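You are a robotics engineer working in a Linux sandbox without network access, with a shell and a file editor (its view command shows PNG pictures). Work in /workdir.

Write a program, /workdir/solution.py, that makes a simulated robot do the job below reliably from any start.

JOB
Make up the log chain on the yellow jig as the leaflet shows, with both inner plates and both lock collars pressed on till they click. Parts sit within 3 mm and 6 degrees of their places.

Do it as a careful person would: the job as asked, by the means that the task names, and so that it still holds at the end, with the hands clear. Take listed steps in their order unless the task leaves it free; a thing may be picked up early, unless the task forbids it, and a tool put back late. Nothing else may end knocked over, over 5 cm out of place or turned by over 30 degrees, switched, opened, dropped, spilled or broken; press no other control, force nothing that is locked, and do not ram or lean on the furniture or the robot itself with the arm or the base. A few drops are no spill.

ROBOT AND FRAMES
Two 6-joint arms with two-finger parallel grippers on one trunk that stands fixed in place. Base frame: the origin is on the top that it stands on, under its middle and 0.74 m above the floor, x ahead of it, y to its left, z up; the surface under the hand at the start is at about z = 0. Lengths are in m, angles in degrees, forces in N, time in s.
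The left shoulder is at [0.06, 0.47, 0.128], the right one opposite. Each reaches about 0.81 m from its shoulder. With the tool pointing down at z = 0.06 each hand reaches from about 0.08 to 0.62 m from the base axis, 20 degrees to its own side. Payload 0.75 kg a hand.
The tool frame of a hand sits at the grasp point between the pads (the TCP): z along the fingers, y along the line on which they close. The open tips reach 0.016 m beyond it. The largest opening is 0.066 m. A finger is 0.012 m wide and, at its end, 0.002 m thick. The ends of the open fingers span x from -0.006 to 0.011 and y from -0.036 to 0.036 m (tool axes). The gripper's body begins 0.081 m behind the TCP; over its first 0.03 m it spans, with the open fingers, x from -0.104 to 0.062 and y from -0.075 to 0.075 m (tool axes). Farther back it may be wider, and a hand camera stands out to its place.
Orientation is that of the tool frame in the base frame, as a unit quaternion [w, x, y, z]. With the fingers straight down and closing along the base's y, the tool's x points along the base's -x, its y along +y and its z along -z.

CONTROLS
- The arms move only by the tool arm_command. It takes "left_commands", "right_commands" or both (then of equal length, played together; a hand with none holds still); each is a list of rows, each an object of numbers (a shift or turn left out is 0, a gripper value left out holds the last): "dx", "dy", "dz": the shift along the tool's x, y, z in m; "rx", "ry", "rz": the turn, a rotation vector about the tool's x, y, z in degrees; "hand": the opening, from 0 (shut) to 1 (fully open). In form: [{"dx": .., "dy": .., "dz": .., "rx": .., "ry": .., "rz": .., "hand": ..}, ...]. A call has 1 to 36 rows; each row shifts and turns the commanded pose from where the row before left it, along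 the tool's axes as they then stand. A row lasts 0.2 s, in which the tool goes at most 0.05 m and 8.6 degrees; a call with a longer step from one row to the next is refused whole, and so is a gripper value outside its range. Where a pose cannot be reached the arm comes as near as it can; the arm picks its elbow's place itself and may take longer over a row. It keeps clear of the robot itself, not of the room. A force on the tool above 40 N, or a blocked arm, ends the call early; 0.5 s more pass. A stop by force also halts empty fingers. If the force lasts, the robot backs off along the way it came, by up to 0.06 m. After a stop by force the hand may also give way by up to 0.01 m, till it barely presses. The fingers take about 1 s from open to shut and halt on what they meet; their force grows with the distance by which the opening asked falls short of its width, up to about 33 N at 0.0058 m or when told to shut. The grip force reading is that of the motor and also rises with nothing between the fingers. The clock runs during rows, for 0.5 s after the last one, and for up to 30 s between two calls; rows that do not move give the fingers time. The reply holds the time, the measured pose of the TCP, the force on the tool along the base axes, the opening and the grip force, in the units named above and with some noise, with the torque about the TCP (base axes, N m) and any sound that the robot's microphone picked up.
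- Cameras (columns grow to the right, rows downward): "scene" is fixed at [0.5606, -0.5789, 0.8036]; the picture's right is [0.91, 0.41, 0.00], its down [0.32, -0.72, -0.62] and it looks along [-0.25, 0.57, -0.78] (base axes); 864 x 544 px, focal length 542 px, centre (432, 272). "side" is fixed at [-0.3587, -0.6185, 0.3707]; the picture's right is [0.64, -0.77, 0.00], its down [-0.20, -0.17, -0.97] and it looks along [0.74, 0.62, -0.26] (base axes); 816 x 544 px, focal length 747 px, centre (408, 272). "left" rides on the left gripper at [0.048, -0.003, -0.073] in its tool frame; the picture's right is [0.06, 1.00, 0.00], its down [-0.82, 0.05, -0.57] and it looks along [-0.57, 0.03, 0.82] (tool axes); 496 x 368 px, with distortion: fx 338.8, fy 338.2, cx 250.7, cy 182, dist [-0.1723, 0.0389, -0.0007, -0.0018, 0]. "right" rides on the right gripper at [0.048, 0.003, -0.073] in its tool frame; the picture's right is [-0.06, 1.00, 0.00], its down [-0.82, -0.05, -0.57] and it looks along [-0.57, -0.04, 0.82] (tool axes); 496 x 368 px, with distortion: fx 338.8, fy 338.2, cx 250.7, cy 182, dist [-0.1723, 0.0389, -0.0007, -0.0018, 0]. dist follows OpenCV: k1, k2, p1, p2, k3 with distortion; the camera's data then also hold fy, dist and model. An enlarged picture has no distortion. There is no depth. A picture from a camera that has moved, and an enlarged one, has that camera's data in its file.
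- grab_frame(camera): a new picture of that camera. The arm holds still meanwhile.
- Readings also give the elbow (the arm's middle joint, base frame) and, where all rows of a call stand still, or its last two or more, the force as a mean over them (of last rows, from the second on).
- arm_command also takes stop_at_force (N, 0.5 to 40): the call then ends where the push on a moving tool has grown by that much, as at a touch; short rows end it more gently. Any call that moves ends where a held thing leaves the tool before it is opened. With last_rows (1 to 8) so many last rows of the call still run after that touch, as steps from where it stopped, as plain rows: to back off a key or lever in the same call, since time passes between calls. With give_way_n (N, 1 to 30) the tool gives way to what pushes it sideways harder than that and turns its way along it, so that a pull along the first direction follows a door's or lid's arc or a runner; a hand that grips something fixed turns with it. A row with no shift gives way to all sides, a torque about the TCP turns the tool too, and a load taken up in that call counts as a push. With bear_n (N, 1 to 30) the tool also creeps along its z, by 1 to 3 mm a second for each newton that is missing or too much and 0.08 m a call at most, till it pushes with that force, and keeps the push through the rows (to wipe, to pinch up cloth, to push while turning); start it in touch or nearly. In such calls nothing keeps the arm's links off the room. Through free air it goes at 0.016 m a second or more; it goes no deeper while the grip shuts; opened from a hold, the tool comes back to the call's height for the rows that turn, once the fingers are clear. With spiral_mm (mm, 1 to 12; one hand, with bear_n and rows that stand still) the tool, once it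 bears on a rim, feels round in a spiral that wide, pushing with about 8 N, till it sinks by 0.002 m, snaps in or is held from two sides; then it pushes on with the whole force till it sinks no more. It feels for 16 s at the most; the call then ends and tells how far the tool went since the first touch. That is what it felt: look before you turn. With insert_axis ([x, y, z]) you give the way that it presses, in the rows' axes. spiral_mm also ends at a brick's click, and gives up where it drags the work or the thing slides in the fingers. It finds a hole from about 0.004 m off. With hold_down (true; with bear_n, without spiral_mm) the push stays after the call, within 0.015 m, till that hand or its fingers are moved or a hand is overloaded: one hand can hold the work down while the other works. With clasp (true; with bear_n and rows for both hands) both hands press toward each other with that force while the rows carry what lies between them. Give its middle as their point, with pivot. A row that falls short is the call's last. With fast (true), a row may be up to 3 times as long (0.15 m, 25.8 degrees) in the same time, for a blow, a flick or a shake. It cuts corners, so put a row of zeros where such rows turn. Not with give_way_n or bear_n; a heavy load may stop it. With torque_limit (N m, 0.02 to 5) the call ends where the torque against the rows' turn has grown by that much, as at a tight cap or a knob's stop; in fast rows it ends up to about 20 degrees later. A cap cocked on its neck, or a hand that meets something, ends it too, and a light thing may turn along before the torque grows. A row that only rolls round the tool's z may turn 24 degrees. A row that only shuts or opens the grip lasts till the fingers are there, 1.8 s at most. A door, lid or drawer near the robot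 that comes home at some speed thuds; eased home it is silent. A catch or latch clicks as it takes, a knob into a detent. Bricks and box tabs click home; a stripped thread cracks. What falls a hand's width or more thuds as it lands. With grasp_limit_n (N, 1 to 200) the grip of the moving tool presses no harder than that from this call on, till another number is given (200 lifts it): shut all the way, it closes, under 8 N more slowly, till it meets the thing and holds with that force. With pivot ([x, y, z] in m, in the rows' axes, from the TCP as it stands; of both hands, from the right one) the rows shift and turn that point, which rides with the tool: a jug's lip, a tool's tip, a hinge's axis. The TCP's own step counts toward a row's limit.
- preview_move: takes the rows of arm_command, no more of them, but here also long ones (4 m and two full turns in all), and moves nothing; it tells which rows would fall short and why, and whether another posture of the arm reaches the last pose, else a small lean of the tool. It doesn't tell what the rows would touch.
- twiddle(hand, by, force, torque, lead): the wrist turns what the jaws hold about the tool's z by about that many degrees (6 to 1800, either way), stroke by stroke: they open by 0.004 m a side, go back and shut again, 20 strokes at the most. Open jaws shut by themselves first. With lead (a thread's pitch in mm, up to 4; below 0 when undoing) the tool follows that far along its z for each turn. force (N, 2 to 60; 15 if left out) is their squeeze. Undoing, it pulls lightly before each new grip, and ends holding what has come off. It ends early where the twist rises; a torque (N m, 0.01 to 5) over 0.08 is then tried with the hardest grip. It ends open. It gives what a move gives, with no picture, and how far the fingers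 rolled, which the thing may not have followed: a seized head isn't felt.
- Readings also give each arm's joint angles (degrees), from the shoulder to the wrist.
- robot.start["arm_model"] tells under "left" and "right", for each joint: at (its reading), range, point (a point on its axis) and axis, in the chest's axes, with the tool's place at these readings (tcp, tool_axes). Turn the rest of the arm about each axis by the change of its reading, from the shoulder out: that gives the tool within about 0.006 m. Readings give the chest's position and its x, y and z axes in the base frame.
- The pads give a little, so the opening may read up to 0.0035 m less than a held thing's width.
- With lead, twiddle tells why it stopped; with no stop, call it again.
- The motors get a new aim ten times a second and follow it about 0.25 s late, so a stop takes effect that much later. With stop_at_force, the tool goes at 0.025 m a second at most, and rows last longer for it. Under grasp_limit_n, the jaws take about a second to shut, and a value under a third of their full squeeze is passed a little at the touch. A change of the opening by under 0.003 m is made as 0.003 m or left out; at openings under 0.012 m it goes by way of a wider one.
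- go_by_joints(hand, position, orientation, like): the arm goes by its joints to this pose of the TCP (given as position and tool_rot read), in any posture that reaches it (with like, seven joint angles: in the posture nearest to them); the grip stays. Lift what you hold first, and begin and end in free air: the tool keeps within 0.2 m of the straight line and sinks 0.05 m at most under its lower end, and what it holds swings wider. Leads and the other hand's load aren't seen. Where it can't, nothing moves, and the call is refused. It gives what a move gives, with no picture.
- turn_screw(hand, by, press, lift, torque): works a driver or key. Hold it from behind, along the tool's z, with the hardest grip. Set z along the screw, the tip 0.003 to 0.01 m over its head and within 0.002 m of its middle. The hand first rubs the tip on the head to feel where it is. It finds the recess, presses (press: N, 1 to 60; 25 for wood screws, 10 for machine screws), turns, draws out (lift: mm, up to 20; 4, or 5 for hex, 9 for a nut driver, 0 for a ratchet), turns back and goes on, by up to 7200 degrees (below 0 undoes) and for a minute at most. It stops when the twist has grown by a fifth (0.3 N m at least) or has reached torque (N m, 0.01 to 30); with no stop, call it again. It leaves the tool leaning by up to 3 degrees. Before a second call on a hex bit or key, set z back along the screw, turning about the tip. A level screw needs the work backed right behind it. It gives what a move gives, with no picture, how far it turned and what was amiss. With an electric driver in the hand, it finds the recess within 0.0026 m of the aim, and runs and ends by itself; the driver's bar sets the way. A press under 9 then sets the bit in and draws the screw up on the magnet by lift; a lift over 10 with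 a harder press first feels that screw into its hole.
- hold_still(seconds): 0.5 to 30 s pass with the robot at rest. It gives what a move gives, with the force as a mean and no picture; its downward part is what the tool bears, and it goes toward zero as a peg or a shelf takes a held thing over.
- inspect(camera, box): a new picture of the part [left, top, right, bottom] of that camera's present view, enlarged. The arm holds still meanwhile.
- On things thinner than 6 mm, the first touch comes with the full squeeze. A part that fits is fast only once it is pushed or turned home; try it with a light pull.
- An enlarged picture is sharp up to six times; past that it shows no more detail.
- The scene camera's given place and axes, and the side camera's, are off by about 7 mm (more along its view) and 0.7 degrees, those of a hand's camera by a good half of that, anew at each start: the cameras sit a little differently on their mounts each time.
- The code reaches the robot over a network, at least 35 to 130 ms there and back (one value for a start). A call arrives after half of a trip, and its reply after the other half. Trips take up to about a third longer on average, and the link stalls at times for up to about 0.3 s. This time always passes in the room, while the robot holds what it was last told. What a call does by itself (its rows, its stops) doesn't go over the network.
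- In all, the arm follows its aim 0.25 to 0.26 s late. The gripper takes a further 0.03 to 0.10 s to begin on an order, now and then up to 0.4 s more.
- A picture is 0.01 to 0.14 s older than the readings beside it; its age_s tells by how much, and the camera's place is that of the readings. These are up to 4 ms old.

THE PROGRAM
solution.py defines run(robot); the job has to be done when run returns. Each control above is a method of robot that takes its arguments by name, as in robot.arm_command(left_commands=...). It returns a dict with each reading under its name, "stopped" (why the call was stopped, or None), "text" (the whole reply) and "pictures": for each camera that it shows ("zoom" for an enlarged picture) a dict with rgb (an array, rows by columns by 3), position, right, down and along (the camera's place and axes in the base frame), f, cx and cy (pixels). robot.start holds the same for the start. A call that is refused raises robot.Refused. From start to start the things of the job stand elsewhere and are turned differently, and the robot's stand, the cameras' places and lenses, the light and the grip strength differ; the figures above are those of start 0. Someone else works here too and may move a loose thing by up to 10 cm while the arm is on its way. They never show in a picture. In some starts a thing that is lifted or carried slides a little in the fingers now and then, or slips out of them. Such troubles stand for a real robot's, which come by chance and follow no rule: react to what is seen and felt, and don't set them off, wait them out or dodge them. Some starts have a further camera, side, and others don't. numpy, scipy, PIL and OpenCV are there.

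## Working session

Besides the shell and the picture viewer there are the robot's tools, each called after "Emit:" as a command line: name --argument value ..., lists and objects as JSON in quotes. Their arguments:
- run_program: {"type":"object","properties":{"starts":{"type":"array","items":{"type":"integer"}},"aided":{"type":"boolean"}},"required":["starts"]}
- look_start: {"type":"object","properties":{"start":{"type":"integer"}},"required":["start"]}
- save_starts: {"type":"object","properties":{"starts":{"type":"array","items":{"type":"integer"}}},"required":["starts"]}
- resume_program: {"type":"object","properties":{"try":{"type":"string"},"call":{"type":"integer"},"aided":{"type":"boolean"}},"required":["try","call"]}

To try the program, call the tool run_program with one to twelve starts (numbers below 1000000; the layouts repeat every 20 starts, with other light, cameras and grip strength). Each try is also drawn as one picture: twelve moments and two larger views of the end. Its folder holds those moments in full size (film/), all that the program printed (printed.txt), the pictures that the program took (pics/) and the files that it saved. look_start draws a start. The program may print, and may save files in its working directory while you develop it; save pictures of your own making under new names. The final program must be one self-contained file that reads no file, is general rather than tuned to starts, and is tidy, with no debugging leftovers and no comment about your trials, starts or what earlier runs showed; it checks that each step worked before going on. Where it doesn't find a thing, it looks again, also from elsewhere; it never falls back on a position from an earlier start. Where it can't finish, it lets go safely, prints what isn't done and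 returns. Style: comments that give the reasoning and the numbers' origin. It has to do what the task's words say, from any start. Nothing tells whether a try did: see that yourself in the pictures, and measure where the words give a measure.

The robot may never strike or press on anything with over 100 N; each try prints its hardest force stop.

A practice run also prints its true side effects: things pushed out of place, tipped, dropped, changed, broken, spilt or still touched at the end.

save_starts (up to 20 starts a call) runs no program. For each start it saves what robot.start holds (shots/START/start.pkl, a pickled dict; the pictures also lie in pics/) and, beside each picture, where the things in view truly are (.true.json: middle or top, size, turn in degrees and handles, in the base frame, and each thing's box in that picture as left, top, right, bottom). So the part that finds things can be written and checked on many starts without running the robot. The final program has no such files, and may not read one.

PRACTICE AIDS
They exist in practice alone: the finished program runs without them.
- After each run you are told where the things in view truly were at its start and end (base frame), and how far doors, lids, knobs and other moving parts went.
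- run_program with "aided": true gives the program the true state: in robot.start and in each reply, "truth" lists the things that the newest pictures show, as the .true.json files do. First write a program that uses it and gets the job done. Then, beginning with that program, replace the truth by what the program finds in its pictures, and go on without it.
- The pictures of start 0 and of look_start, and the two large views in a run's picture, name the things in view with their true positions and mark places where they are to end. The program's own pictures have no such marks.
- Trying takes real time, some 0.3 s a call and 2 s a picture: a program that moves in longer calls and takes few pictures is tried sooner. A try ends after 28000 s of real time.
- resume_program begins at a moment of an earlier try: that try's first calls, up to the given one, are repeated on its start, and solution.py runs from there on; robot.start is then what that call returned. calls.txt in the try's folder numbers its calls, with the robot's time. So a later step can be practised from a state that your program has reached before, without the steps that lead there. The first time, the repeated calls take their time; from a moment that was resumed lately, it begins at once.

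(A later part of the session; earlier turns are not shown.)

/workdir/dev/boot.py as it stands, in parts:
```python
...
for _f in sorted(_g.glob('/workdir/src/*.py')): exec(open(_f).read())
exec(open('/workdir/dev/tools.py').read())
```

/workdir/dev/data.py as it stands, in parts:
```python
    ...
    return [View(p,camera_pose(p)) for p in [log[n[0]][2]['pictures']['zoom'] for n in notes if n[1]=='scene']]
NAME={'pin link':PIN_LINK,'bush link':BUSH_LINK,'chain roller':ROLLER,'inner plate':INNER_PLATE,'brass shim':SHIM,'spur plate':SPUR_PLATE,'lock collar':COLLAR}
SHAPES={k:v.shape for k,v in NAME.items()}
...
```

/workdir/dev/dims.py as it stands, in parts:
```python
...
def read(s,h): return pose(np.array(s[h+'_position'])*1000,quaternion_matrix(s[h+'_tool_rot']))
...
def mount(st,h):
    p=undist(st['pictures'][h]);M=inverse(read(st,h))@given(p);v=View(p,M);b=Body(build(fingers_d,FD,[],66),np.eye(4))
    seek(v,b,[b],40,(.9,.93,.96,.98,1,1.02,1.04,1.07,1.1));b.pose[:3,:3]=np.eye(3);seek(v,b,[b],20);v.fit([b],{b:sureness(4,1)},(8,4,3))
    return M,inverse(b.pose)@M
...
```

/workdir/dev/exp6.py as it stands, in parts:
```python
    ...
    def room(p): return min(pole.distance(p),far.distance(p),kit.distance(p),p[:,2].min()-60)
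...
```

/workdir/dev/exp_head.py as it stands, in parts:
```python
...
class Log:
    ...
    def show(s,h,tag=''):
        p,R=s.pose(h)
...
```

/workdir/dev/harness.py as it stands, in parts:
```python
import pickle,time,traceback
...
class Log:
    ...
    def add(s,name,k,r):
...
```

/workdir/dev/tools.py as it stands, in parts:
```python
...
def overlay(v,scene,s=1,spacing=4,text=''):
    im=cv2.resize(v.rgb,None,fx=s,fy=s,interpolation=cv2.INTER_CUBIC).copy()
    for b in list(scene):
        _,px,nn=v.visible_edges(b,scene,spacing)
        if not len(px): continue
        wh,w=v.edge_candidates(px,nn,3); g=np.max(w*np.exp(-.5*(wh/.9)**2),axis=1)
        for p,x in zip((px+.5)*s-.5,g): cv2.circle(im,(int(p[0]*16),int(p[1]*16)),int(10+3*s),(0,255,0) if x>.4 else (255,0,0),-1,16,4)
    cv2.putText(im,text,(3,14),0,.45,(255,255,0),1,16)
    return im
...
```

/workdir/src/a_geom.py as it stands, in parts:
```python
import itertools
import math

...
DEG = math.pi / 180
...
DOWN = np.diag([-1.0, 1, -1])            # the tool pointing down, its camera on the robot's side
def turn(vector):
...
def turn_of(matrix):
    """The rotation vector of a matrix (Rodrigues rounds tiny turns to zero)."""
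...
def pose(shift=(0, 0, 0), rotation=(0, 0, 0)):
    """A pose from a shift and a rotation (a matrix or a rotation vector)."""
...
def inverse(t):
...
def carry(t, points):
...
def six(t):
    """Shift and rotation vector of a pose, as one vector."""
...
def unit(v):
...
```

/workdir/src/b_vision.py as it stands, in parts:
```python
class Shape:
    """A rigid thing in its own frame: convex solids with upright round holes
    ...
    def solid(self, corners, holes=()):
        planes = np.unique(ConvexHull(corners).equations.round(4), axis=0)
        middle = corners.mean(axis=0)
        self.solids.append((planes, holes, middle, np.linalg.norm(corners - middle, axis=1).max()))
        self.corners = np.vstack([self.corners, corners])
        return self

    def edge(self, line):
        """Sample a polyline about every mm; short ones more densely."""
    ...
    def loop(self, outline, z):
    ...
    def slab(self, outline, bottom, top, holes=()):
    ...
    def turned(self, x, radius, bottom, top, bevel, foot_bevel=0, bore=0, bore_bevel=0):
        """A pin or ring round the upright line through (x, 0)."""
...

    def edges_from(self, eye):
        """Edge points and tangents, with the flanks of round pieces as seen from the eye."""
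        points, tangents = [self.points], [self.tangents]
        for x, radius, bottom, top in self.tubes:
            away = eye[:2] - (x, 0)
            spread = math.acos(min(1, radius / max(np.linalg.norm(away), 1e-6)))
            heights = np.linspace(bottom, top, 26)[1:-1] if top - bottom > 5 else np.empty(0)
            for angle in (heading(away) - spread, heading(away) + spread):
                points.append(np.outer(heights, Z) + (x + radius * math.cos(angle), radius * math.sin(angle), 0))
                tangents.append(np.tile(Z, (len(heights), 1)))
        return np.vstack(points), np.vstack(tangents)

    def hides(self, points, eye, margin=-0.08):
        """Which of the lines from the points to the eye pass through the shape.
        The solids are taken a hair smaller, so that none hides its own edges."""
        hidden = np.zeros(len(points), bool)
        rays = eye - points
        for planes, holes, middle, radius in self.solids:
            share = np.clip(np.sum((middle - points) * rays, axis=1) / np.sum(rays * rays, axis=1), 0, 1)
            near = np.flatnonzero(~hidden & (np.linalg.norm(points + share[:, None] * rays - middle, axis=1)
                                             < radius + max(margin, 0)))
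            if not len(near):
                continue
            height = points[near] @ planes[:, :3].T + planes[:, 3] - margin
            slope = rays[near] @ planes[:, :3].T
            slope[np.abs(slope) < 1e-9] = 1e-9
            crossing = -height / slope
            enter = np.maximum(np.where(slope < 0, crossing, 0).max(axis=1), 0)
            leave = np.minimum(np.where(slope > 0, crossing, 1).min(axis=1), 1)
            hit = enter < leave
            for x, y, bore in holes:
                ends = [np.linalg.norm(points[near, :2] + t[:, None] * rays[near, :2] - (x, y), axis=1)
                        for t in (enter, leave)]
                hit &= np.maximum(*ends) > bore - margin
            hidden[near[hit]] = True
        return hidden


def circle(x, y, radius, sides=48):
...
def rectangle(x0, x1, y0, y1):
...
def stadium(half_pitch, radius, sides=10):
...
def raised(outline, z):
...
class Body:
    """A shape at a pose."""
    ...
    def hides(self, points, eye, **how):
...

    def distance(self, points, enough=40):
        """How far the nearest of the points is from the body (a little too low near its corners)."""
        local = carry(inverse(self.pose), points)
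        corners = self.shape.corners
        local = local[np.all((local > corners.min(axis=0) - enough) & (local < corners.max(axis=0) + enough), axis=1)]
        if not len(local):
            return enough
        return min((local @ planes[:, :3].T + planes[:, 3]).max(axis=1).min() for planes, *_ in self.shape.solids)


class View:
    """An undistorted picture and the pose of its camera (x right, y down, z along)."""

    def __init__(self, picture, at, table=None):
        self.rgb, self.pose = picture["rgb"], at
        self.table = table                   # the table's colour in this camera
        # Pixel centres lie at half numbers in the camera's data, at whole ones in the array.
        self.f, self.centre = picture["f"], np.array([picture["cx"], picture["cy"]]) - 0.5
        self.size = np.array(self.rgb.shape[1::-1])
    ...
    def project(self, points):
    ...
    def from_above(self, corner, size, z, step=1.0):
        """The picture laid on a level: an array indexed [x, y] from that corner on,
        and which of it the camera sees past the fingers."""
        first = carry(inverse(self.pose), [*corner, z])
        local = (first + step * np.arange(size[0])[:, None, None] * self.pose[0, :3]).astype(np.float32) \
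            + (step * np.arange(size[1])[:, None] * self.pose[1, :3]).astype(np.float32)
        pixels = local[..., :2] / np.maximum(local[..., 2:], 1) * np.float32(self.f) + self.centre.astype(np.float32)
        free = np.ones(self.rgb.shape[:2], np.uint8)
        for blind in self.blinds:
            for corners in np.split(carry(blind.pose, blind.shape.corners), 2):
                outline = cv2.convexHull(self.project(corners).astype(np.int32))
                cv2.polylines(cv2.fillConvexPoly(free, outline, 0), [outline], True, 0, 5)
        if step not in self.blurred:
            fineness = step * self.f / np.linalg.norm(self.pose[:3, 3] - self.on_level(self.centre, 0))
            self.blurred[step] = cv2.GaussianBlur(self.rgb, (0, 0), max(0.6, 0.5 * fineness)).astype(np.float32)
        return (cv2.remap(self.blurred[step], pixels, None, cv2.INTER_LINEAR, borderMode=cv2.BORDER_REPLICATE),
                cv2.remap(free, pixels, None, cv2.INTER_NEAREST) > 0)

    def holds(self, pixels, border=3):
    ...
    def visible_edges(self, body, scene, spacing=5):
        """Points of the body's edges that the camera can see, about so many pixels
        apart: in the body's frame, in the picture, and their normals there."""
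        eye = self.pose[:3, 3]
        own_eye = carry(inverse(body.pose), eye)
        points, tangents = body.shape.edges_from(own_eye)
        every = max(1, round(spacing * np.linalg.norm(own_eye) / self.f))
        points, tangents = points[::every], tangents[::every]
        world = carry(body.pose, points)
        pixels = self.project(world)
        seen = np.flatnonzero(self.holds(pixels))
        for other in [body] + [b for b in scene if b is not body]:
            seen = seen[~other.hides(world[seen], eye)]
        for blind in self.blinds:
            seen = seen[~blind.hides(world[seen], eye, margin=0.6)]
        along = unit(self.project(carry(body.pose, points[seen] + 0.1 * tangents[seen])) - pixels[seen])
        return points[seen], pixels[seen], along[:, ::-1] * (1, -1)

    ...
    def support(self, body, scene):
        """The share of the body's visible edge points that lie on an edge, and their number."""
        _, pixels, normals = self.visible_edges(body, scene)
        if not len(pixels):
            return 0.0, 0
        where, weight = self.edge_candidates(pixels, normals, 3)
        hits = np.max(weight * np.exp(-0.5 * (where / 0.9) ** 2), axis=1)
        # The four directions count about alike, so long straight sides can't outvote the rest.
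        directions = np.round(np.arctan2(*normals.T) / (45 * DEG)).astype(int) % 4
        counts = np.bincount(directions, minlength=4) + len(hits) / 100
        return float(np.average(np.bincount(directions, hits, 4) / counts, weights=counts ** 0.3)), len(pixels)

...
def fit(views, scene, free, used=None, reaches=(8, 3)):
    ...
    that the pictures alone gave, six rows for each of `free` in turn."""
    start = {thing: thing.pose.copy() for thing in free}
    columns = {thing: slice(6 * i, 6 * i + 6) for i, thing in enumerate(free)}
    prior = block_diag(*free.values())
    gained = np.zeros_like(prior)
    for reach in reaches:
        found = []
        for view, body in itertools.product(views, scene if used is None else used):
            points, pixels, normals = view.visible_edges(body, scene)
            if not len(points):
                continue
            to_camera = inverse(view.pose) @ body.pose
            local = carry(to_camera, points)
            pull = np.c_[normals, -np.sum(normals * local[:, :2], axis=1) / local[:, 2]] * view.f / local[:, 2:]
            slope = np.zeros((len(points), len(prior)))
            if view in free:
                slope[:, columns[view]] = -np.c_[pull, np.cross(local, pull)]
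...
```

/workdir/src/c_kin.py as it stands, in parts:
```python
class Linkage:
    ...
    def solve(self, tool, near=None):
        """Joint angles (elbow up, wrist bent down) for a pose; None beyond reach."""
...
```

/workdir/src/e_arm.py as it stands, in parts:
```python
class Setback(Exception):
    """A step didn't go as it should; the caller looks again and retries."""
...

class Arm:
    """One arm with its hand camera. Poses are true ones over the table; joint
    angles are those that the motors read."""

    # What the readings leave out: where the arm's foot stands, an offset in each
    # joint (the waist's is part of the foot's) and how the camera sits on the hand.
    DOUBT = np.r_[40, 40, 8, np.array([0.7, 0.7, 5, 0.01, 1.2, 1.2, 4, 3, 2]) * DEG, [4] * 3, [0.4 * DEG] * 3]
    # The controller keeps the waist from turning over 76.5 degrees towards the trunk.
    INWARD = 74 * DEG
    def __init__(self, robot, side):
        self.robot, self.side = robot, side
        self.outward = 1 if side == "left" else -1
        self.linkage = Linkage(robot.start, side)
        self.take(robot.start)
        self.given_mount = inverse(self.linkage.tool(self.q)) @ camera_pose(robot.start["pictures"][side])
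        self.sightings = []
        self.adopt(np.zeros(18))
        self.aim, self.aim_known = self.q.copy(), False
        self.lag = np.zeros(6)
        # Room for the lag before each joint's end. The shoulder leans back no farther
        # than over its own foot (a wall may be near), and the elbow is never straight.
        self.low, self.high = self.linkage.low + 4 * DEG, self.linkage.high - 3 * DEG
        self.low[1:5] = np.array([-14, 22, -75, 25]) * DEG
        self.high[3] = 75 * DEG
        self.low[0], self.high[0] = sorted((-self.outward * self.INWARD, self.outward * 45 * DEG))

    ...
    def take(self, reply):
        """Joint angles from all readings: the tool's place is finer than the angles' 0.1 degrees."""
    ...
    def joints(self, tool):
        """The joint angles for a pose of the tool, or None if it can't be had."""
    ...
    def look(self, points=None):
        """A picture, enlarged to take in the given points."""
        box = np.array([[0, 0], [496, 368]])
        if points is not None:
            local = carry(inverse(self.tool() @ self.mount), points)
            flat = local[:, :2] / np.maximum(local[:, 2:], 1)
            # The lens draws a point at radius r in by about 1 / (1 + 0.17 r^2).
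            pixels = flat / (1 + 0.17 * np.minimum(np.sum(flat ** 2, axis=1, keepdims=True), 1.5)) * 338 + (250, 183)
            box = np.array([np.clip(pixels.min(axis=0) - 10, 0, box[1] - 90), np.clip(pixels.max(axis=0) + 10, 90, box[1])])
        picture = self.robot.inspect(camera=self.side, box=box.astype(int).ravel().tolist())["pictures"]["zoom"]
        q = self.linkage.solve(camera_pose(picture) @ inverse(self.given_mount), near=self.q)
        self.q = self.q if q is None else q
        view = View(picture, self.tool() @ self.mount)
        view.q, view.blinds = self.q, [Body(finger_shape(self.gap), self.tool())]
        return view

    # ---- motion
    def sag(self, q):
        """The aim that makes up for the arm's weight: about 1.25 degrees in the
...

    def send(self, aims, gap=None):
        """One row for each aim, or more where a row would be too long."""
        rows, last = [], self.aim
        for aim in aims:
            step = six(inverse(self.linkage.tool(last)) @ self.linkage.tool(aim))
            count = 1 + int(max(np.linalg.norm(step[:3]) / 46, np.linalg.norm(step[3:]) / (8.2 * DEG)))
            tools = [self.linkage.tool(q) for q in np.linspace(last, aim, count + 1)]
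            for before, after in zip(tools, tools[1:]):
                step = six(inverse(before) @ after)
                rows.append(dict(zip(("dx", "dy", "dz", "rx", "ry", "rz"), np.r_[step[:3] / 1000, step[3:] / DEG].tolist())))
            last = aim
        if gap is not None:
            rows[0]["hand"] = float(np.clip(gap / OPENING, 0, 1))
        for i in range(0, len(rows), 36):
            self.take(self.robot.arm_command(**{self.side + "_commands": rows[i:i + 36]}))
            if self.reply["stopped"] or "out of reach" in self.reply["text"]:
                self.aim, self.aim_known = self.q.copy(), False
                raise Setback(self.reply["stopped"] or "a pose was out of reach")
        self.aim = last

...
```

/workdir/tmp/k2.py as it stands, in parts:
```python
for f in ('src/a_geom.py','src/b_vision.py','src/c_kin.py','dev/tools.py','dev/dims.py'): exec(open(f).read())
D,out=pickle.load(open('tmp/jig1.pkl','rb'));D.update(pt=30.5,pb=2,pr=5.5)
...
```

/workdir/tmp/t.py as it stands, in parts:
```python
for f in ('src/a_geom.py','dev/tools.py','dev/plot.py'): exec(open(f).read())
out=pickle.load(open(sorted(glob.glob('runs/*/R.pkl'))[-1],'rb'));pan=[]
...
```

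```bash
cd /workdir && python3 - <<'E'
s=open('src/b_vision.py').read()
# cloud for clearance
s=s.replace('''    def edges_from(self, eye):''','''    @functools.cached_property
    def cloud(self):
        """Points over the shape, for judging clearance: corners, edges and the flanks of round pieces."""
        flanks = [raised(circle(x, 0, radius, 8), z) for x, radius, bottom, top in self.tubes
                  for z in np.arange(bottom, top, 6)]
        points = np.vstack([self.corners, self.points, *flanks])
        return points[np.unique((points // 3).astype(int), axis=0, return_index=True)[1]]

    def edges_from(self, eye):''')
a=s.index("    def distance(self, points, enough=40):");b=s.index("class View:")
s=s[:a]+'''    def placed(self, points):
        return carry(self.pose, points)

    def distance(self, points, enough):
        """How far the nearest of the points is from the body (a little too low near its corners)."""
        local = carry(inverse(self.pose), points)
        corners = self.shape.corners
        local = local[np.all((local > corners.min(axis=0) - enough) & (local < corners.max(axis=0) + enough), axis=1)]
        return min((local @ planes[:, :3].T + planes[:, 3]).max(axis=1).min(initial=enough)
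                   for planes, *_ in self.shape.solids)


class Room:
    """The bodies that a hand has to keep clear of. What doesn't rise above
    the floor is left out, so the fingertips may come down on that."""

    def __init__(self, bodies, floor=0.0):
        self.floor = floor
        cloud = np.vstack([np.empty((0, 3)), *(body.placed(body.shape.cloud) for body in bodies)])
        self.cloud = cloud[cloud[:, 2] > floor + 1.2]
        self.planes, boxes = [], []
        for body in bodies:
            for planes, _, corners, *_ in body.shape.solids:
                corners = body.placed(corners)
                if corners[:, 2].max() > floor + 1.2:
                    self.planes.append(planes @ inverse(body.pose))
                    boxes.append([corners.min(axis=0), corners.max(axis=0)])
        self.boxes = np.reshape(boxes, (-1, 2, 3))

    def clearance(self, bodies, enough=20):
        least = enough
        for body in bodies:
            points = body.placed(body.shape.cloud)
            near = np.all((self.boxes[:, 0] < points.max(axis=0) + least) & (self.boxes[:, 1] > points.min(axis=0) - least), axis=1)
            for planes in itertools.compress(self.planes, near):
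                least = min(least, (planes[:, :3] @ points.T + planes[:, 3:]).max(axis=0).min())
            least = min(least, body.distance(self.cloud, max(least, 1)))
        return least


def lowest(bodies):
    return min(body.placed(body.shape.corners)[:, 2].min() for body in bodies)


'''+s[b:]
s=s.replace("self.solids.append((planes, holes, middle,","self.solids.append((planes, holes, corners, middle,").replace("for planes, holes, middle, radius in self.solids:","for planes, holes, _, middle, radius in self.solids:")
s=s.replace('''            for corners in np.split(carry(blind.pose, blind.shape.corners), 2):
                outline = cv2.convexHull(self.project(corners).astype(np.int32))''','''            for _, _, corners, *_ in blind.shape.solids:
                outline = cv2.convexHull(self.project(blind.placed(corners)).astype(np.int32))''')
# visible share
s=s.replace('''        apart: in the body's frame, in the picture, and their normals there."""''','''        apart: in the body's frame, in the picture, their normals there, and what
        share they are of those that it would see with nothing in the way."""''')
s=s.replace('''        world = carry(body.pose, points)
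        pixels = self.project(world)
        seen = np.flatnonzero(self.holds(pixels))
        for other in [body] + [b for b in scene if b is not body]:
            seen = seen[~other.hides(world[seen], eye)]
''','''        facing = ~body.shape.hides(points, own_eye)
        world = body.placed(points)
        pixels = self.project(world)
        seen = np.flatnonzero(facing & self.holds(pixels))
        for other in scene:
            if other is not body and other.may_hide(body, eye):
                seen = seen[~other.hides(world[seen], eye)]
''')
s=s.replace("return points[seen], pixels[seen], along[:, ::-1] * (1, -1)","return points[seen], pixels[seen], along[:, ::-1] * (1, -1), len(seen) / max(facing.sum(), 1)")
s=s.replace("points, pixels, normals = view.visible_edges(body, scene)","points, pixels, normals, _ = view.visible_edges(body, scene)")
s=s.replace('''        """The share of the body's visible edge points that lie on an edge, and their number."""
        _, pixels, normals = self.visible_edges(body, scene)
        if not len(pixels):
            return 0.0, 0''','''        """The share of the body's visible edges that the picture shows, and the share that is visible."""
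        _, pixels, normals, visible = self.visible_edges(body, scene)
        if len(pixels) < 8:
            return 0.0, 0.0''').replace("weights=counts ** 0.3)), len(pixels)","weights=counts ** 0.3)), visible")
s=s.replace('''    def placed(self, points):''','''    def may_hide(self, other, eye):
        """Whether the balls round the two bodies overlap as seen from the eye."""
        rays = [body.pose[:3, 3] - eye for body in (self, other)]
        spread = sum(math.asin(min(1, body.shape.reach / np.linalg.norm(ray))) for body, ray in zip((self, other), rays))
        return spread > 90 * DEG or unit(rays[0]) @ unit(rays[1]) > math.cos(spread)

    def placed(self, points):''')
s=s.replace("        self.corners = np.vstack([self.corners, corners])\n","        self.corners = np.vstack([self.corners, corners])\n        self.reach = np.linalg.norm(self.corners, axis=1).max()\n")
open('src/b_vision.py','w').write(s)
s=open('src/a_geom.py').read()
s=s.replace("import itertools\n","import functools\nimport itertools\n")
s+='''def lifted(t, height):
    return pose(Z * height) @ t


def lean_of(t):
    """How far a frame's z axis is from the vertical, pointing up or down."""
    return math.acos(min(1, abs(t[2, 2])))


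'''
open('src/a_geom.py','w').write(s)
s=open('dev/tools.py').read().replace("_,px,nn=v.visible_edges","_,px,nn,_=v.visible_edges");open('dev/tools.py','w').write(s)
E
cat > src/d_parts.py <<'E'
# Sizes of the kit, measured in enlarged pictures. Each part's frame has its
# origin in the middle of its underside, x along its length and z up.
HALF_PITCH, PLATE_RADIUS, PLATE = 33.0, 15.8, 4.0
ENDS = (-HALF_PITCH, HALF_PITCH)
OUTLINE = stadium(HALF_PITCH, PLATE_RADIUS)
SPUR_TIP = 39.8
SPUR = np.array([[22, PLATE_RADIUS], [5, SPUR_TIP], [-5, SPUR_TIP], [-22, PLATE_RADIUS]])
JIG_TOP, RIB_TOP, PAD_TOP, PEG_TOP, RAIL_TOP = 12.0, 15.7, 16.3, 42.6, 12.0
PIN_RADIUS, PIN_TOP, BUSH_RADIUS, BUSH_TOP = 5.45, 57.0, 8.2, 35.0
SHIM_TOP = 2.0


def plate_shape(bore=0):
    return Shape().slab(OUTLINE, 0, PLATE, [(x, 0, bore) for x in ENDS] if bore else ())


def link_shape(radius, top, bevel, bore=0):
    link = plate_shape(bore)
    for x in ENDS:
        link.turned(x, radius, PLATE, top, bevel, 0, bore, bevel)
    return link


def jig_shape():
    jig = Shape().slab(rectangle(-134.4, 134.4, -35.5, 35.5), 0, JIG_TOP)
    for side in (-1, 1):
        jig.slab(rectangle(side * 50.4, side * 119.5, -18.5, 18.5), JIG_TOP, PAD_TOP)
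        jig.slab(rectangle(-41.5, 41.5, side * 17.3, side * 21.5), JIG_TOP, RIB_TOP)
        jig.turned(side * 3 * HALF_PITCH, 5.35, PAD_TOP, PEG_TOP, 2)
        for y in (-27, 27):
            jig.loop(circle(side * 125, y, 3.5), JIG_TOP + 1)
    return jig


def rails_shape(length, apart):
    rails = Shape()
    for y in (-apart / 2, apart / 2):
        rails.slab(rectangle(-length / 2, length / 2, y - 4, y + 4), 0, RAIL_TOP)
        for x in (5 - length / 2, length / 2 - 5):
            rails.loop(circle(x, y, 3.5), RAIL_TOP + 1)
    return rails


def leaflet_shape():
    face = np.array([[0, -210, 0], [0, 210, 0], [193, 210, 265], [193, -210, 265], [0, -210, 0]], float)
    return Shape().solid(np.vstack([face[:4], face[2:4] * (1, 1, 0)])).edge(face)


def stand_shape():
    """A block that holds another job's tools upright: a thick arbor, then a drill."""
    stand = Shape().slab(rectangle(-19, 19, -135, 19), 0, 35)
    stand.turned(0, 13.5, 35, 58, 0.5).turned(0, 16.5, 58, 63.5, 1).turned(0, 8, 63.5, 116, 1.5)
    return stand.solid(np.vstack([raised(circle(0, -60, 3, 4), z) for z in (35, 114)]))


class Hold:
    """Two opposite sides of a part that the fingertips can pinch: the point midway between
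    their top edges, how far apart and how high they are, and how unwelcome the hold is.
    A round one can be pinched from any side, the others only along the part's y."""

    def __init__(self, top, width, height, is_round=False, cost=0.0):
        self.top, self.width, self.height = np.array(top, float), width, height
        self.is_round, self.cost = is_round, cost


class Kind:
    """A sort of thing to look for. `period` is the turn in degrees after which it looks the
    same (0 if round), `face` holds points of its top, where its tint is judged, and `leans`
    the turns about its x and y with which it may lean on something."""

    def __init__(self, name, count, shape, period, face=(), tint=None, holds=(), leans=()):
        self.name, self.count, self.shape, self.period = name, count, shape, period
        self.face, self.tint, self.holds, self.leans = np.array(face), tint, holds, leans
        self.centre = (shape.corners.min(axis=0) + shape.corners.max(axis=0)) / 2 * Z
        self.radius = np.linalg.norm(shape.corners[:, :2], axis=1).max()
        self.step = 1.25 if self.radius < 20 else 2.5 if self.radius < 100 else 3.5      # of the search's grid

    def turns(self):
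        """The turns about its axis after which it fits the same place again."""
        return [pose(rotation=Z * yaw * DEG) for yaw in range(0, 360, self.period or 15)]

    def stances(self):
        """Poses over the origin in which it may rest: level, or leaning on a rail or the like."""
        yaws = np.arange(0, self.period or 1, min(6, 120 * self.step / self.radius))
        found = [pose(Z * z, Z * yaw * DEG) for yaw in yaws for z in ((0, RAIL_TOP) if self.leans else (0,))]
        for lean, yaw in itertools.product(self.leans, yaws if self.period else range(0, 360, 30)):
            found.append(self.grounded(turn(Z * yaw * DEG) @ turn(np.array([*lean, 0]) * DEG)))
        return found

    def grounded(self, rotation):
        """The pose over the origin in which it touches the table when turned so."""
        at = pose(-rotation @ self.centre, rotation)
        return lifted(at, -lowest([Body(self.shape, at)]))


def ring_kind(name, count, tint, radius, height, bore, bevel=0, leans=()):
    shape = (Shape().turned(0, radius, 0, height, bevel, bevel, bore, bevel) if bevel
             else Shape().slab(circle(0, 0, radius), 0, height, [(0, 0, bore)]))
    return Kind(name, count, shape, 0, raised(circle(0, 0, (radius + bore) / 2, 16), height), tint,
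                [Hold(Z * height, 2 * radius, height, is_round=True)], leans)


def link_kind(name, count, radius, top, bevel, bore=0):
    """A link hangs askew from a pin, so that hold serves only to bring it into the open."""
    by_a_pin = [Hold((x, 0, top), 2 * radius, top - PLATE, is_round=True, cost=3) for x in ENDS]
    return Kind(name, count, link_shape(radius, top, bevel, bore), 180, PLATE_FACE, STEEL, PLATE_HOLDS + by_a_pin)


# Tints against the wood (see View.tinted), each about twice as wide as what pictures show.
STEEL, BRASS = ((-0.3, 0.05), (-0.5, 0.05)), ((-0.12, 0.25), (0.06, 2))
RED, BLUE = ((0.25, 2), (-0.4, 0.3)), ((-2, -0.22), (-2, -0.25))
PLATE_FACE = raised(np.array(list(itertools.product(np.linspace(-20, 20, 7), (-9, 0, 9)))), PLATE)
PLATE_HOLDS = [Hold((x, 0, PLATE), 2 * PLATE_RADIUS, PLATE, cost=abs(x) / 12) for x in (0, -10, 10, -20, 20)]
# The spur plate is taken from its back to the spur's tip, or else beside the spur.
SPUR_HOLDS = [Hold((0, (SPUR_TIP - PLATE_RADIUS) / 2, PLATE), SPUR_TIP + PLATE_RADIUS, PLATE),
              *(Hold((x, 0, PLATE), 2 * PLATE_RADIUS, PLATE, cost=2.5) for x in (-30, 30))]
# With one end on a rail a plate slopes by up to 14 degrees, with one side on it by twice that.
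SLOPES, ROLLS = ((0, -13), (0, 13)), ((-27, 0), (27, 0))

PIN_LINK = link_kind("pin link", 1, PIN_RADIUS, PIN_TOP, 1.5)
BUSH_LINK = link_kind("bush link", 2, BUSH_RADIUS, BUSH_TOP, 0.6, 5.9)
ROLLER = ring_kind("roller", 4, STEEL, 14, 26, 9, 1)
INNER_PLATE = Kind("inner plate", 2, plate_shape(8.75), 180, PLATE_FACE, STEEL, PLATE_HOLDS, SLOPES + ROLLS)
SHIM = ring_kind("shim", 2, BRASS, 12.2, SHIM_TOP, 6.55, leans=((18, 0), (35, 0), (52, 0)))
SPUR_PLATE = Kind("spur plate", 1, plate_shape(5.9).slab(SPUR, 0, PLATE), 360, PLATE_FACE, RED, SPUR_HOLDS, SLOPES)
COLLAR = ring_kind("lock collar", 2, BLUE, 10.6, 11, 5.8, 1)
PARTS = (PIN_LINK, BUSH_LINK, ROLLER, INNER_PLATE, SHIM, SPUR_PLATE, COLLAR)

JIG = jig_shape()
LEAFLET = Kind("leaflet", 1, leaflet_shape(), 360)
FIXTURES = (Kind("plate rails", 1, rails_shape(240, 66), 180), Kind("shim rails", 1, rails_shape(110, 15), 180),
            Kind("tool stand", 1, stand_shape(), 360))

PINCH = np.array([4.0, 0, 16])           # midway between the fingertips, in the tool frame
TIP_HALF_WIDTH, OPENING = 5.0, 66.0


@functools.lru_cache(maxsize=256)
def finger_shape(gap):
    """Both fingers in the tool frame: wedges, measured at the tip and 35 mm behind it."""
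    tip = np.array([[9.1, 0, 16], [-1, 0, 16], [-1, 1.6, 16], [9.1, 1.6, 16]]) + Y * gap / 2
    middle = np.array([[15.7, 3.8, -19], [-13.8, 3.5, -19], [-14.3, 17, -19], [16, 17.3, -19]]) + Y * gap / 2
    fingers = Shape()
    for mirror in ((1, 1, 1), (1, -1, 1)):
        fingers.solid(np.vstack([tip, 2 * middle - tip]) * mirror).edge(np.vstack([tip, tip[:1]]) * mirror)
        for line in zip(tip * mirror, middle * mirror):
            fingers.edge(line)
    return fingers


def palm_shape():
    """The gripper's body, as the robot's description gives it, and the camera's housing."""
    body = np.array(list(itertools.product(np.linspace(-104, 62, 7), np.linspace(-75, 75, 6), (-81, -140))))
    camera = np.array(list(itertools.product((30, 55, 80), (-25, 0, 25), (-62, -110))), float)
    return Shape().solid(body).solid(camera)


PALM = palm_shape()


def hand_at(tool, gap):
    return [Body(finger_shape(round(gap, 1)), tool), Body(PALM, tool)]


def column(x, y, radius, top):
    return Body(Shape().solid(np.vstack([raised(circle(0, 0, radius, 10), z) for z in (0, top)])), pose((x, y, 0)))


E
python3 - <<'E'
s=open('/workdir/src/e_arm.py').read()
s=s.replace('''        self.lag = np.zeros(6)
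''','''        self.lag = np.zeros(6)
        self.held, self.in_hand = None, None         # a part and its pose in the tool frame
        self.table, self.parked = None, False
''')
s=s.replace("self.aim, self.aim_known = self.q.copy(), False\n        self.lag","self.aim = self.q.copy()\n        self.lag")
s=s.replace('''        view = View(picture, self.tool() @ self.mount)
        view.q, view.blinds = self.q, [Body(finger_shape(self.gap), self.tool())]
        return view
''','''        view = View(picture, self.tool() @ self.mount, self.table)
        view.q, view.blinds = self.q, hand_at(self.tool(), self.gap)[:1]
        return view
''')
a=s.index("    def send(self, aims")
s=s[:a]+'''    def command(self, rows):
        self.take(self.robot.arm_command(**{self.side + "_commands": rows}))
        self.parked = False
        trouble = self.reply["stopped"] or ("a pose was out of reach" if "out of reach" in self.reply["text"] else None)
        if trouble:
            self.regain_aim()
            raise Setback(trouble)

    def send(self, aims, gap=None):
        """One row for each aim, or more where a row would be too long."""
        rows, last = [], self.aim
        for aim in aims:
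            step = six(inverse(self.linkage.tool(last)) @ self.linkage.tool(aim))
            count = 1 + int(max(np.linalg.norm(step[:3]) / 46, np.linalg.norm(step[3:]) / (8.2 * DEG)))
            tools = [self.linkage.tool(q) for q in np.linspace(last, aim, count + 1)]
            for before, after in zip(tools, tools[1:]):
                step = six(inverse(before) @ after) / np.repeat((1000, DEG), 3)
                rows.append(dict(zip(("dx", "dy", "dz", "rx", "ry", "rz"), step.tolist())))
            last = aim
        if gap is not None:
            rows[0]["hand"] = min(gap / OPENING, 1)
        for i in range(0, len(rows), 36):
            self.command(rows[i:i + 36])
        self.aim = last

    def set_gap(self, gap):
        """Open or shut the fingers. The second row covers the gripper's late start."""
        self.command([{"hand": min(gap / OPENING, 1)}, {}])

    def regain_aim(self):
        """Rows are steps from the commanded pose, which is unknown at first and
        after a stop; a move by joints to where the tool is sets it anew."""
        self.lag = self.sag(self.q)
        self.aim = self.q + self.lag
        tool = self.linkage.tool(self.aim)
        vector = turn_of(tool)
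        angle = np.linalg.norm(vector)
        try:
            self.take(self.robot.go_by_joints(
                hand=self.side, position=(tool[:3, 3] / 1000).tolist(), like=list(self.reply[self.side + "_joint angles"]),
                orientation=[math.cos(angle / 2), *(unit(vector) * math.sin(angle / 2)).tolist()]))
        except self.robot.Refused:
            self.aim = self.q.copy()

    def angles_for(self, tool):
        """Like joints(), for a pose near the present one, without the margins kept in planning."""
        q = self.linkage.solve(inverse(self.foot) @ tool, near=self.q)
        if q is None:
            raise Setback("a pose was out of reach")
        return q - self.offsets

    def run_through(self, tools):
        """Lead the tool through these poses, a row each, aiming off by the lag."""
        self.send([self.angles_for(tool) + self.lag for tool in tools])

    def bodies(self, q=None, gap=None):
        """The hand and what it holds."""
        tool = self.tool(q)
        held = [Body(self.held.shape, tool @ self.in_hand)] if self.held else []
        return hand_at(tool, self.gap if gap is None else gap) + held

    def above(self, q, height):
        """Joint angles that put the lowest point of hand and load so high, as
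        nearly straight above where q has them as the arm can."""
        tool = self.tool(q)
        rise = height - lowest(self.bodies(q))
        outward = unit((tool[:3, 3] - self.linkage.shoulder) * (1, 1, 0))
        for shift in sorted(range(-120, 130, 6), key=abs) if rise > 1 else ():
            higher = self.joints(pose(Z * rise + outward * shift) @ tool)
            if higher is not None:
                return higher
        return q

    def travel(self, goal, room, gap=None):
        """Go to these joint angles by the lowest arch that clears everything,
        if need be drawing the hand in on the way."""
        least = min(lowest(self.bodies(q)) for q in (self.q, goal))
        widest = max(self.gap, gap or 0)
        for tuck, height in itertools.product((0, 15, 30), np.arange(max(least, 20), 300, 12)):
            ends = [self.above(q, height) for q in (self.q, goal)]
            corners = [ends[0], np.mean(ends, axis=0) + np.array([0, -1, 1.2, 0, -0.2, 0]) * tuck * DEG, ends[1]]
            if self.is_free(corners, room, widest):
                return self.glide([self.q, *corners[::1 if tuck else 2], goal], gap)
        raise Setback("there is no free way")

    def is_free(self, corners, room, gap):
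        """Under way the tool may be 14 mm off its path; near the path's ends, where it is slow, less."""
        count = 2 + int(np.abs(np.diff(corners, axis=0)).max() / (3 * DEG))
        path = np.vstack([np.linspace(corners[0], corners[1], count), np.linspace(corners[1], corners[2], count)[1:]])
        places = np.array([self.tool(q)[:3, 3] for q in path])
        needed = np.minimum(*[room.clearance(self.bodies(path[i], gap)) - 2 + 0.5 * np.linalg.norm(places - places[i], axis=1)
                              for i in (0, -1)])
        return all(room.clearance(self.bodies(q, gap), 14) >= min(need, 14) and np.all(q > self.low - 3 * DEG)
                   for q, need in zip(path[1:], needed[1:]))

    def glide(self, corners, gap=None):
        """Run along a polyline of joint angles, easing in and out and slowing at its corners."""
        aims = []
        for start, end in zip(corners, corners[1:]):
            step = six(inverse(self.linkage.tool(start)) @ self.linkage.tool(end))
            rows = max(np.linalg.norm(step[:3]) / 42, np.linalg.norm(step[3:]) / (7.6 * DEG), abs(end[5] - start[5]) / (9 * DEG))
            if rows > 0.05:
                speeds = np.r_[0.4, np.ones(math.ceil(rows - 0.5)), 0.4]
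                aims += [q + self.sag(q) for q in start + np.outer(np.cumsum(speeds) / speeds.sum(), end - start)]
        self.send(aims + [corners[-1] + self.sag(corners[-1])], gap)
        self.lag = self.sag(corners[-1])

    def miss(self, goal, points):
        """How far sideways these points of the tool frame are from where the goal would put them."""
        return np.linalg.norm((carry(self.tool(), points) - carry(goal, points))[:, :2], axis=1).max()

    def settle(self, goal, points, tolerance, tries=5, shaft=0):
        """Bring the tool nearer to a pose than friction lets it stop by itself. Coming
        always from above and from the same side, each joint lags by the same amount,
        which the next try makes up for. The last `shaft` mm are straight down."""
        outward = (goal[:3, 3] - self.linkage.shoulder) * (1, 1, 0)
        # The waist sticks within 0.3 degrees and the shoulder within up to 1 (9 mm), either way.
        away = Z * RUN_UP + np.cross(Z, outward) * 1.1 * DEG
        way = [Z * shaft + away * share for share in (0, 0.5, 1, 0.75, 0.45, 0.22, 0.08, 0)[0 if shaft else 1:]]
        way += [Z * height for height in eased(shaft, 0)]
        for attempt in range(tries):
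            self.run_through([pose(offset) @ goal for offset in way])
            miss, high = self.miss(goal, points), self.tool()[2, 3] - goal[2, 3]
            good = miss < tolerance + 0.08 * attempt and abs(high) < 1.5
            if not good or tries == 1:
                self.lag = self.lag + (self.angles_for(goal) - self.q) * (1 if miss > 1.2 or abs(high) > 1.5 else 0.7)
            if good:
                break
        return miss

    def lower(self, start, goal, push=3.0):
        """Go straight down from start to goal, where it stops short aiming up to `push` mm
        deeper (about 1.2 N a mm). Returns how far above the goal the tool has stayed."""
        self.run_through([lifted(goal, height) for height in eased(start[2, 3] - goal[2, 3], 0)])
        deeper = 0
        while (short := self.tool()[2, 3] - goal[2, 3]) > 0.4 and deeper < push:
            deeper = min(push, deeper + short + 0.2)
            self.run_through([lifted(goal, -deeper)])
        return short

    def rise(self, height):
        """Go straight up from where the tool is. The lag changes sides as the joints turn back."""
        start = self.tool()
        self.lag = 2 * self.sag(self.q) - self.lag
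        self.lag[[0, 3, 5]] = 0
        self.run_through([lifted(start, height - rest) for rest in eased(height, 0, 12)])

    def stations(self, point, distance, sight):
        """Joint angles from which the camera sees a point so far away, `sight`
        degrees from the tool's axis (the fingertips are at 26), and the tool's lean."""
        ray = turn(-Y * sight * DEG) @ Z
        for (pitch, roll), yaw in itertools.product(LEANS, range(0, 360, 20)):
            rotation = turn(Z * yaw * DEG) @ DOWN @ turn(np.array([roll, pitch, 0]) * DEG)
            q = self.joints(pose(point - rotation @ (self.mount[:3, 3] + ray * distance), rotation))
            if q is not None:
                yield q, (pitch, roll)


'''
s=s.replace('''class Arm:''','''def eased(start, end, pace=6):
    """Values from start to end, a row each: at most `pace` apart, slowly at first and last."""
    if abs(end - start) < 0.1:
        return [end]
    speeds = np.r_[0.5, np.ones(int(abs(end - start) / pace) + 1), 0.5, 0.2]
    return start + (end - start) * np.cumsum(speeds) / speeds.sum()


RUN_UP = 24                              # mm above its goal from where an exact approach begins
LEANS = ((0, 0), (16, 0), (-16, 0), (0, 15), (0, -15), (32, 0), (-32, 0))


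class Arm:''')
open('/workdir/src/e_arm.py','w').write(s)
E
```

```text
(no output)
```

```bash
cd /workdir && ls -la . src dev runs && cat mk.sh && wc -l src/*.py dev/*.py && cat src/a_geom.py
```

```text
.:
total 80
drwxr-xr-x  9 agent agent  4096 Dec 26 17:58 .
drwxr-xr-x 22 root  root   4096 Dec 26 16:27 ..
drwxr-xr-x  2 agent agent  4096 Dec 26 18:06 dev
-rwxr-xr-x  1 agent agent   122 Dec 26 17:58 mk.sh
drwxr-xr-x  2 agent agent  4096 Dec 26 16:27 pics
drwxr-xr-x 27 agent agent  4096 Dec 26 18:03 runs
drwxr-xr-x 22 agent agent  4096 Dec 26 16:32 shots
-rw-r--r--  1 agent agent 40246 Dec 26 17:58 solution.py
drwxr-xr-x  2 agent agent  4096 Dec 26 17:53 src
drwxr-xr-x  3 agent agent  4096 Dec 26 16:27 start0
drwxr-xr-x  2 agent agent  4096 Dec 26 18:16 tmp

dev:
total 72
drwxr-xr-x 2 agent agent 4096 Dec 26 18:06 .
drwxr-xr-x 9 agent agent 4096 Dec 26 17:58 ..
-rw-r--r-- 1 agent agent  131 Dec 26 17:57 boot.py
-rw-r--r-- 1 agent agent 1752 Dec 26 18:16 data.py
-rw-r--r-- 1 agent agent 6702 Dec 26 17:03 dims.py
-rw-r--r-- 1 agent agent 1977 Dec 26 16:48 exp2.py
-rw-r--r-- 1 agent agent  940 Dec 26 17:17 exp3.py
-rw-r--r-- 1 agent agent 2671 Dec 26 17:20 exp4.py
-rw-r--r-- 1 agent agent 1686 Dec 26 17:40 exp5.py
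-rw-r--r-- 1 agent agent 5187 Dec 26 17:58 exp6.py
-rw-r--r-- 1 agent agent 4373 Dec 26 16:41 exp_head.py
-rw-r--r-- 1 agent agent 1065 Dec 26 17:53 harness.py
-rw-r--r-- 1 agent agent 1594 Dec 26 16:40 kin0.py
-rw-r--r-- 1 agent agent 1326 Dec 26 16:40 plot.py
-rw-r--r-- 1 agent agent 1592 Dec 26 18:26 tools.py

runs:
total 108
drwxr-xr-x 27 agent agent 4096 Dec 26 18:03 .
drwxr-xr-x  9 agent agent 4096 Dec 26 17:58 ..
drwxr-xr-x  4 agent agent 4096 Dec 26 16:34 002_start8
drwxr-xr-x  4 agent agent 4096 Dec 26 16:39 003_start8
drwxr-xr-x  4 agent agent 4096 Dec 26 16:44 004_start8
drwxr-xr-x  4 agent agent 4096 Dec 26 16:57 005_start1
drwxr-xr-x  4 agent agent 4096 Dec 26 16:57 005_start7
drwxr-xr-x  4 agent agent 4096 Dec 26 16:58 005_start8
drwxr-xr-x  4 agent agent 4096 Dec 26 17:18 006_start7
drwxr-xr-x  4 agent agent 4096 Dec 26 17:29 007_start7
drwxr-xr-x  4 agent agent 4096 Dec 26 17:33 008_start7
drwxr-xr-x  4 agent agent 4096 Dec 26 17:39 009_start7
drwxr-xr-x  4 agent agent 4096 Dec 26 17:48 010_start8
drwxr-xr-x  4 agent agent 4096 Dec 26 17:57 011_start8
drwxr-xr-x  4 agent agent 4096 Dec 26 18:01 012_start8
drwxr-xr-x  4 agent agent 4096 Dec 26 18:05 013_start10
drwxr-xr-x  4 agent agent 4096 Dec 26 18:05 013_start11
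drwxr-xr-x  4 agent agent 4096 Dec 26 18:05 013_start12
drwxr-xr-x  4 agent agent 4096 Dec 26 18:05 013_start14
drwxr-xr-x  4 agent agent 4096 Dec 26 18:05 013_start15
drwxr-xr-x  4 agent agent 4096 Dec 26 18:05 013_start17
drwxr-xr-x  4 agent agent 4096 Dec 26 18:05 013_start18
drwxr-xr-x  4 agent agent 4096 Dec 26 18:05 013_start19
drwxr-xr-x  4 agent agent 4096 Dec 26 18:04 013_start3
drwxr-xr-x  4 agent agent 4096 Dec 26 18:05 013_start4
drwxr-xr-x  4 agent agent 4096 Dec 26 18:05 013_start5
drwxr-xr-x  4 agent agent 4096 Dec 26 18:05 013_start7

src:
total 68
drwxr-xr-x 2 agent agent  4096 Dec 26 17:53 .
drwxr-xr-x 9 agent agent  4096 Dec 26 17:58 ..
-rw-r--r-- 1 agent agent  2159 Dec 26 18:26 a_geom.py
-rw-r--r-- 1 agent agent 21663 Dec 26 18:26 b_vision.py
-rw-r--r-- 1 agent agent  3424 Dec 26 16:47 c_kin.py
-rw-r--r-- 1 agent agent  8329 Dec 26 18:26 d_parts.py
-rw-r--r-- 1 agent agent 15655 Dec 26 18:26 e_arm.py
#!/bin/bash
cd /workdir; cat src/*.py dev/harness.py "$@" > solution.py; python3 -c "import solution"; rm -rf __pycache__
   82 src/a_geom.py
  404 src/b_vision.py
   66 src/c_kin.py
  168 src/d_parts.py
  300 src/e_arm.py
    3 dev/boot.py
   31 dev/data.py
  105 dev/dims.py
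   47 dev/exp2.py
   19 dev/exp3.py
   47 dev/exp4.py
   24 dev/exp5.py
   76 dev/exp6.py
   96 dev/exp_head.py
   23 dev/harness.py
   35 dev/kin0.py
   22 dev/plot.py
   28 dev/tools.py
 1576 total
import functools
import itertools
import math

import cv2
import numpy as np
from scipy.linalg import block_diag
from scipy.spatial import ConvexHull

# Lengths are in mm and angles in radians throughout; the robot's metres and
# degrees are converted where they come in and go out. A pose is a 4x4 matrix.
DEG = math.pi / 180
X, Y, Z = np.eye(3)
DOWN = np.diag([-1.0, 1, -1])            # the tool pointing down, its camera on the robot's side


def turn(vector):
    return cv2.Rodrigues(np.asarray(vector, float))[0]


def turn_of(matrix):
    """The rotation vector of a matrix (Rodrigues rounds tiny turns to zero)."""
    sine = np.array([matrix[2, 1] - matrix[1, 2], matrix[0, 2] - matrix[2, 0],
                     matrix[1, 0] - matrix[0, 1]]) / 2
    if np.linalg.norm(sine) < 1e-3 and np.trace(matrix[:3, :3]) > 0:
        return sine
    return cv2.Rodrigues(np.ascontiguousarray(matrix[:3, :3]))[0].ravel()


def pose(shift=(0, 0, 0), rotation=(0, 0, 0)):
    """A pose from a shift and a rotation (a matrix or a rotation vector)."""
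    result = np.eye(4)
    rotation = np.asarray(rotation, float)
    result[:3, :3] = rotation if rotation.ndim == 2 else turn(rotation)
    result[:3, 3] = shift
    return result


def inverse(t):
    return pose(-t[:3, :3].T @ t[:3, 3], t[:3, :3].T)


def carry(t, points):
    return np.asarray(points, float) @ t[:3, :3].T + t[:3, 3]


def six(t):
    """Shift and rotation vector of a pose, as one vector."""
    return np.r_[t[:3, 3], turn_of(t)]


def unit(v):
    return v / np.maximum(np.linalg.norm(v, axis=-1, keepdims=True), 1e-12)


def heading(v):
    return math.atan2(v[1], v[0])


def wrapped(angle, period=2 * math.pi):
    return (angle + period / 2) % period - period / 2


def nearest_rotation(matrix):
    u, _, v = np.linalg.svd(matrix)
    return u @ v


def quaternion_matrix(q):
    w, v = q[0], np.asarray(q[1:], float)
    return turn(unit(v) * 2 * math.atan2(np.linalg.norm(v), w))


def lifted(t, height):
    return pose(Z * height) @ t


def lean_of(t):
    """How far a frame's z axis is from the vertical, pointing up or down."""
    return math.acos(min(1, abs(t[2, 2])))
```

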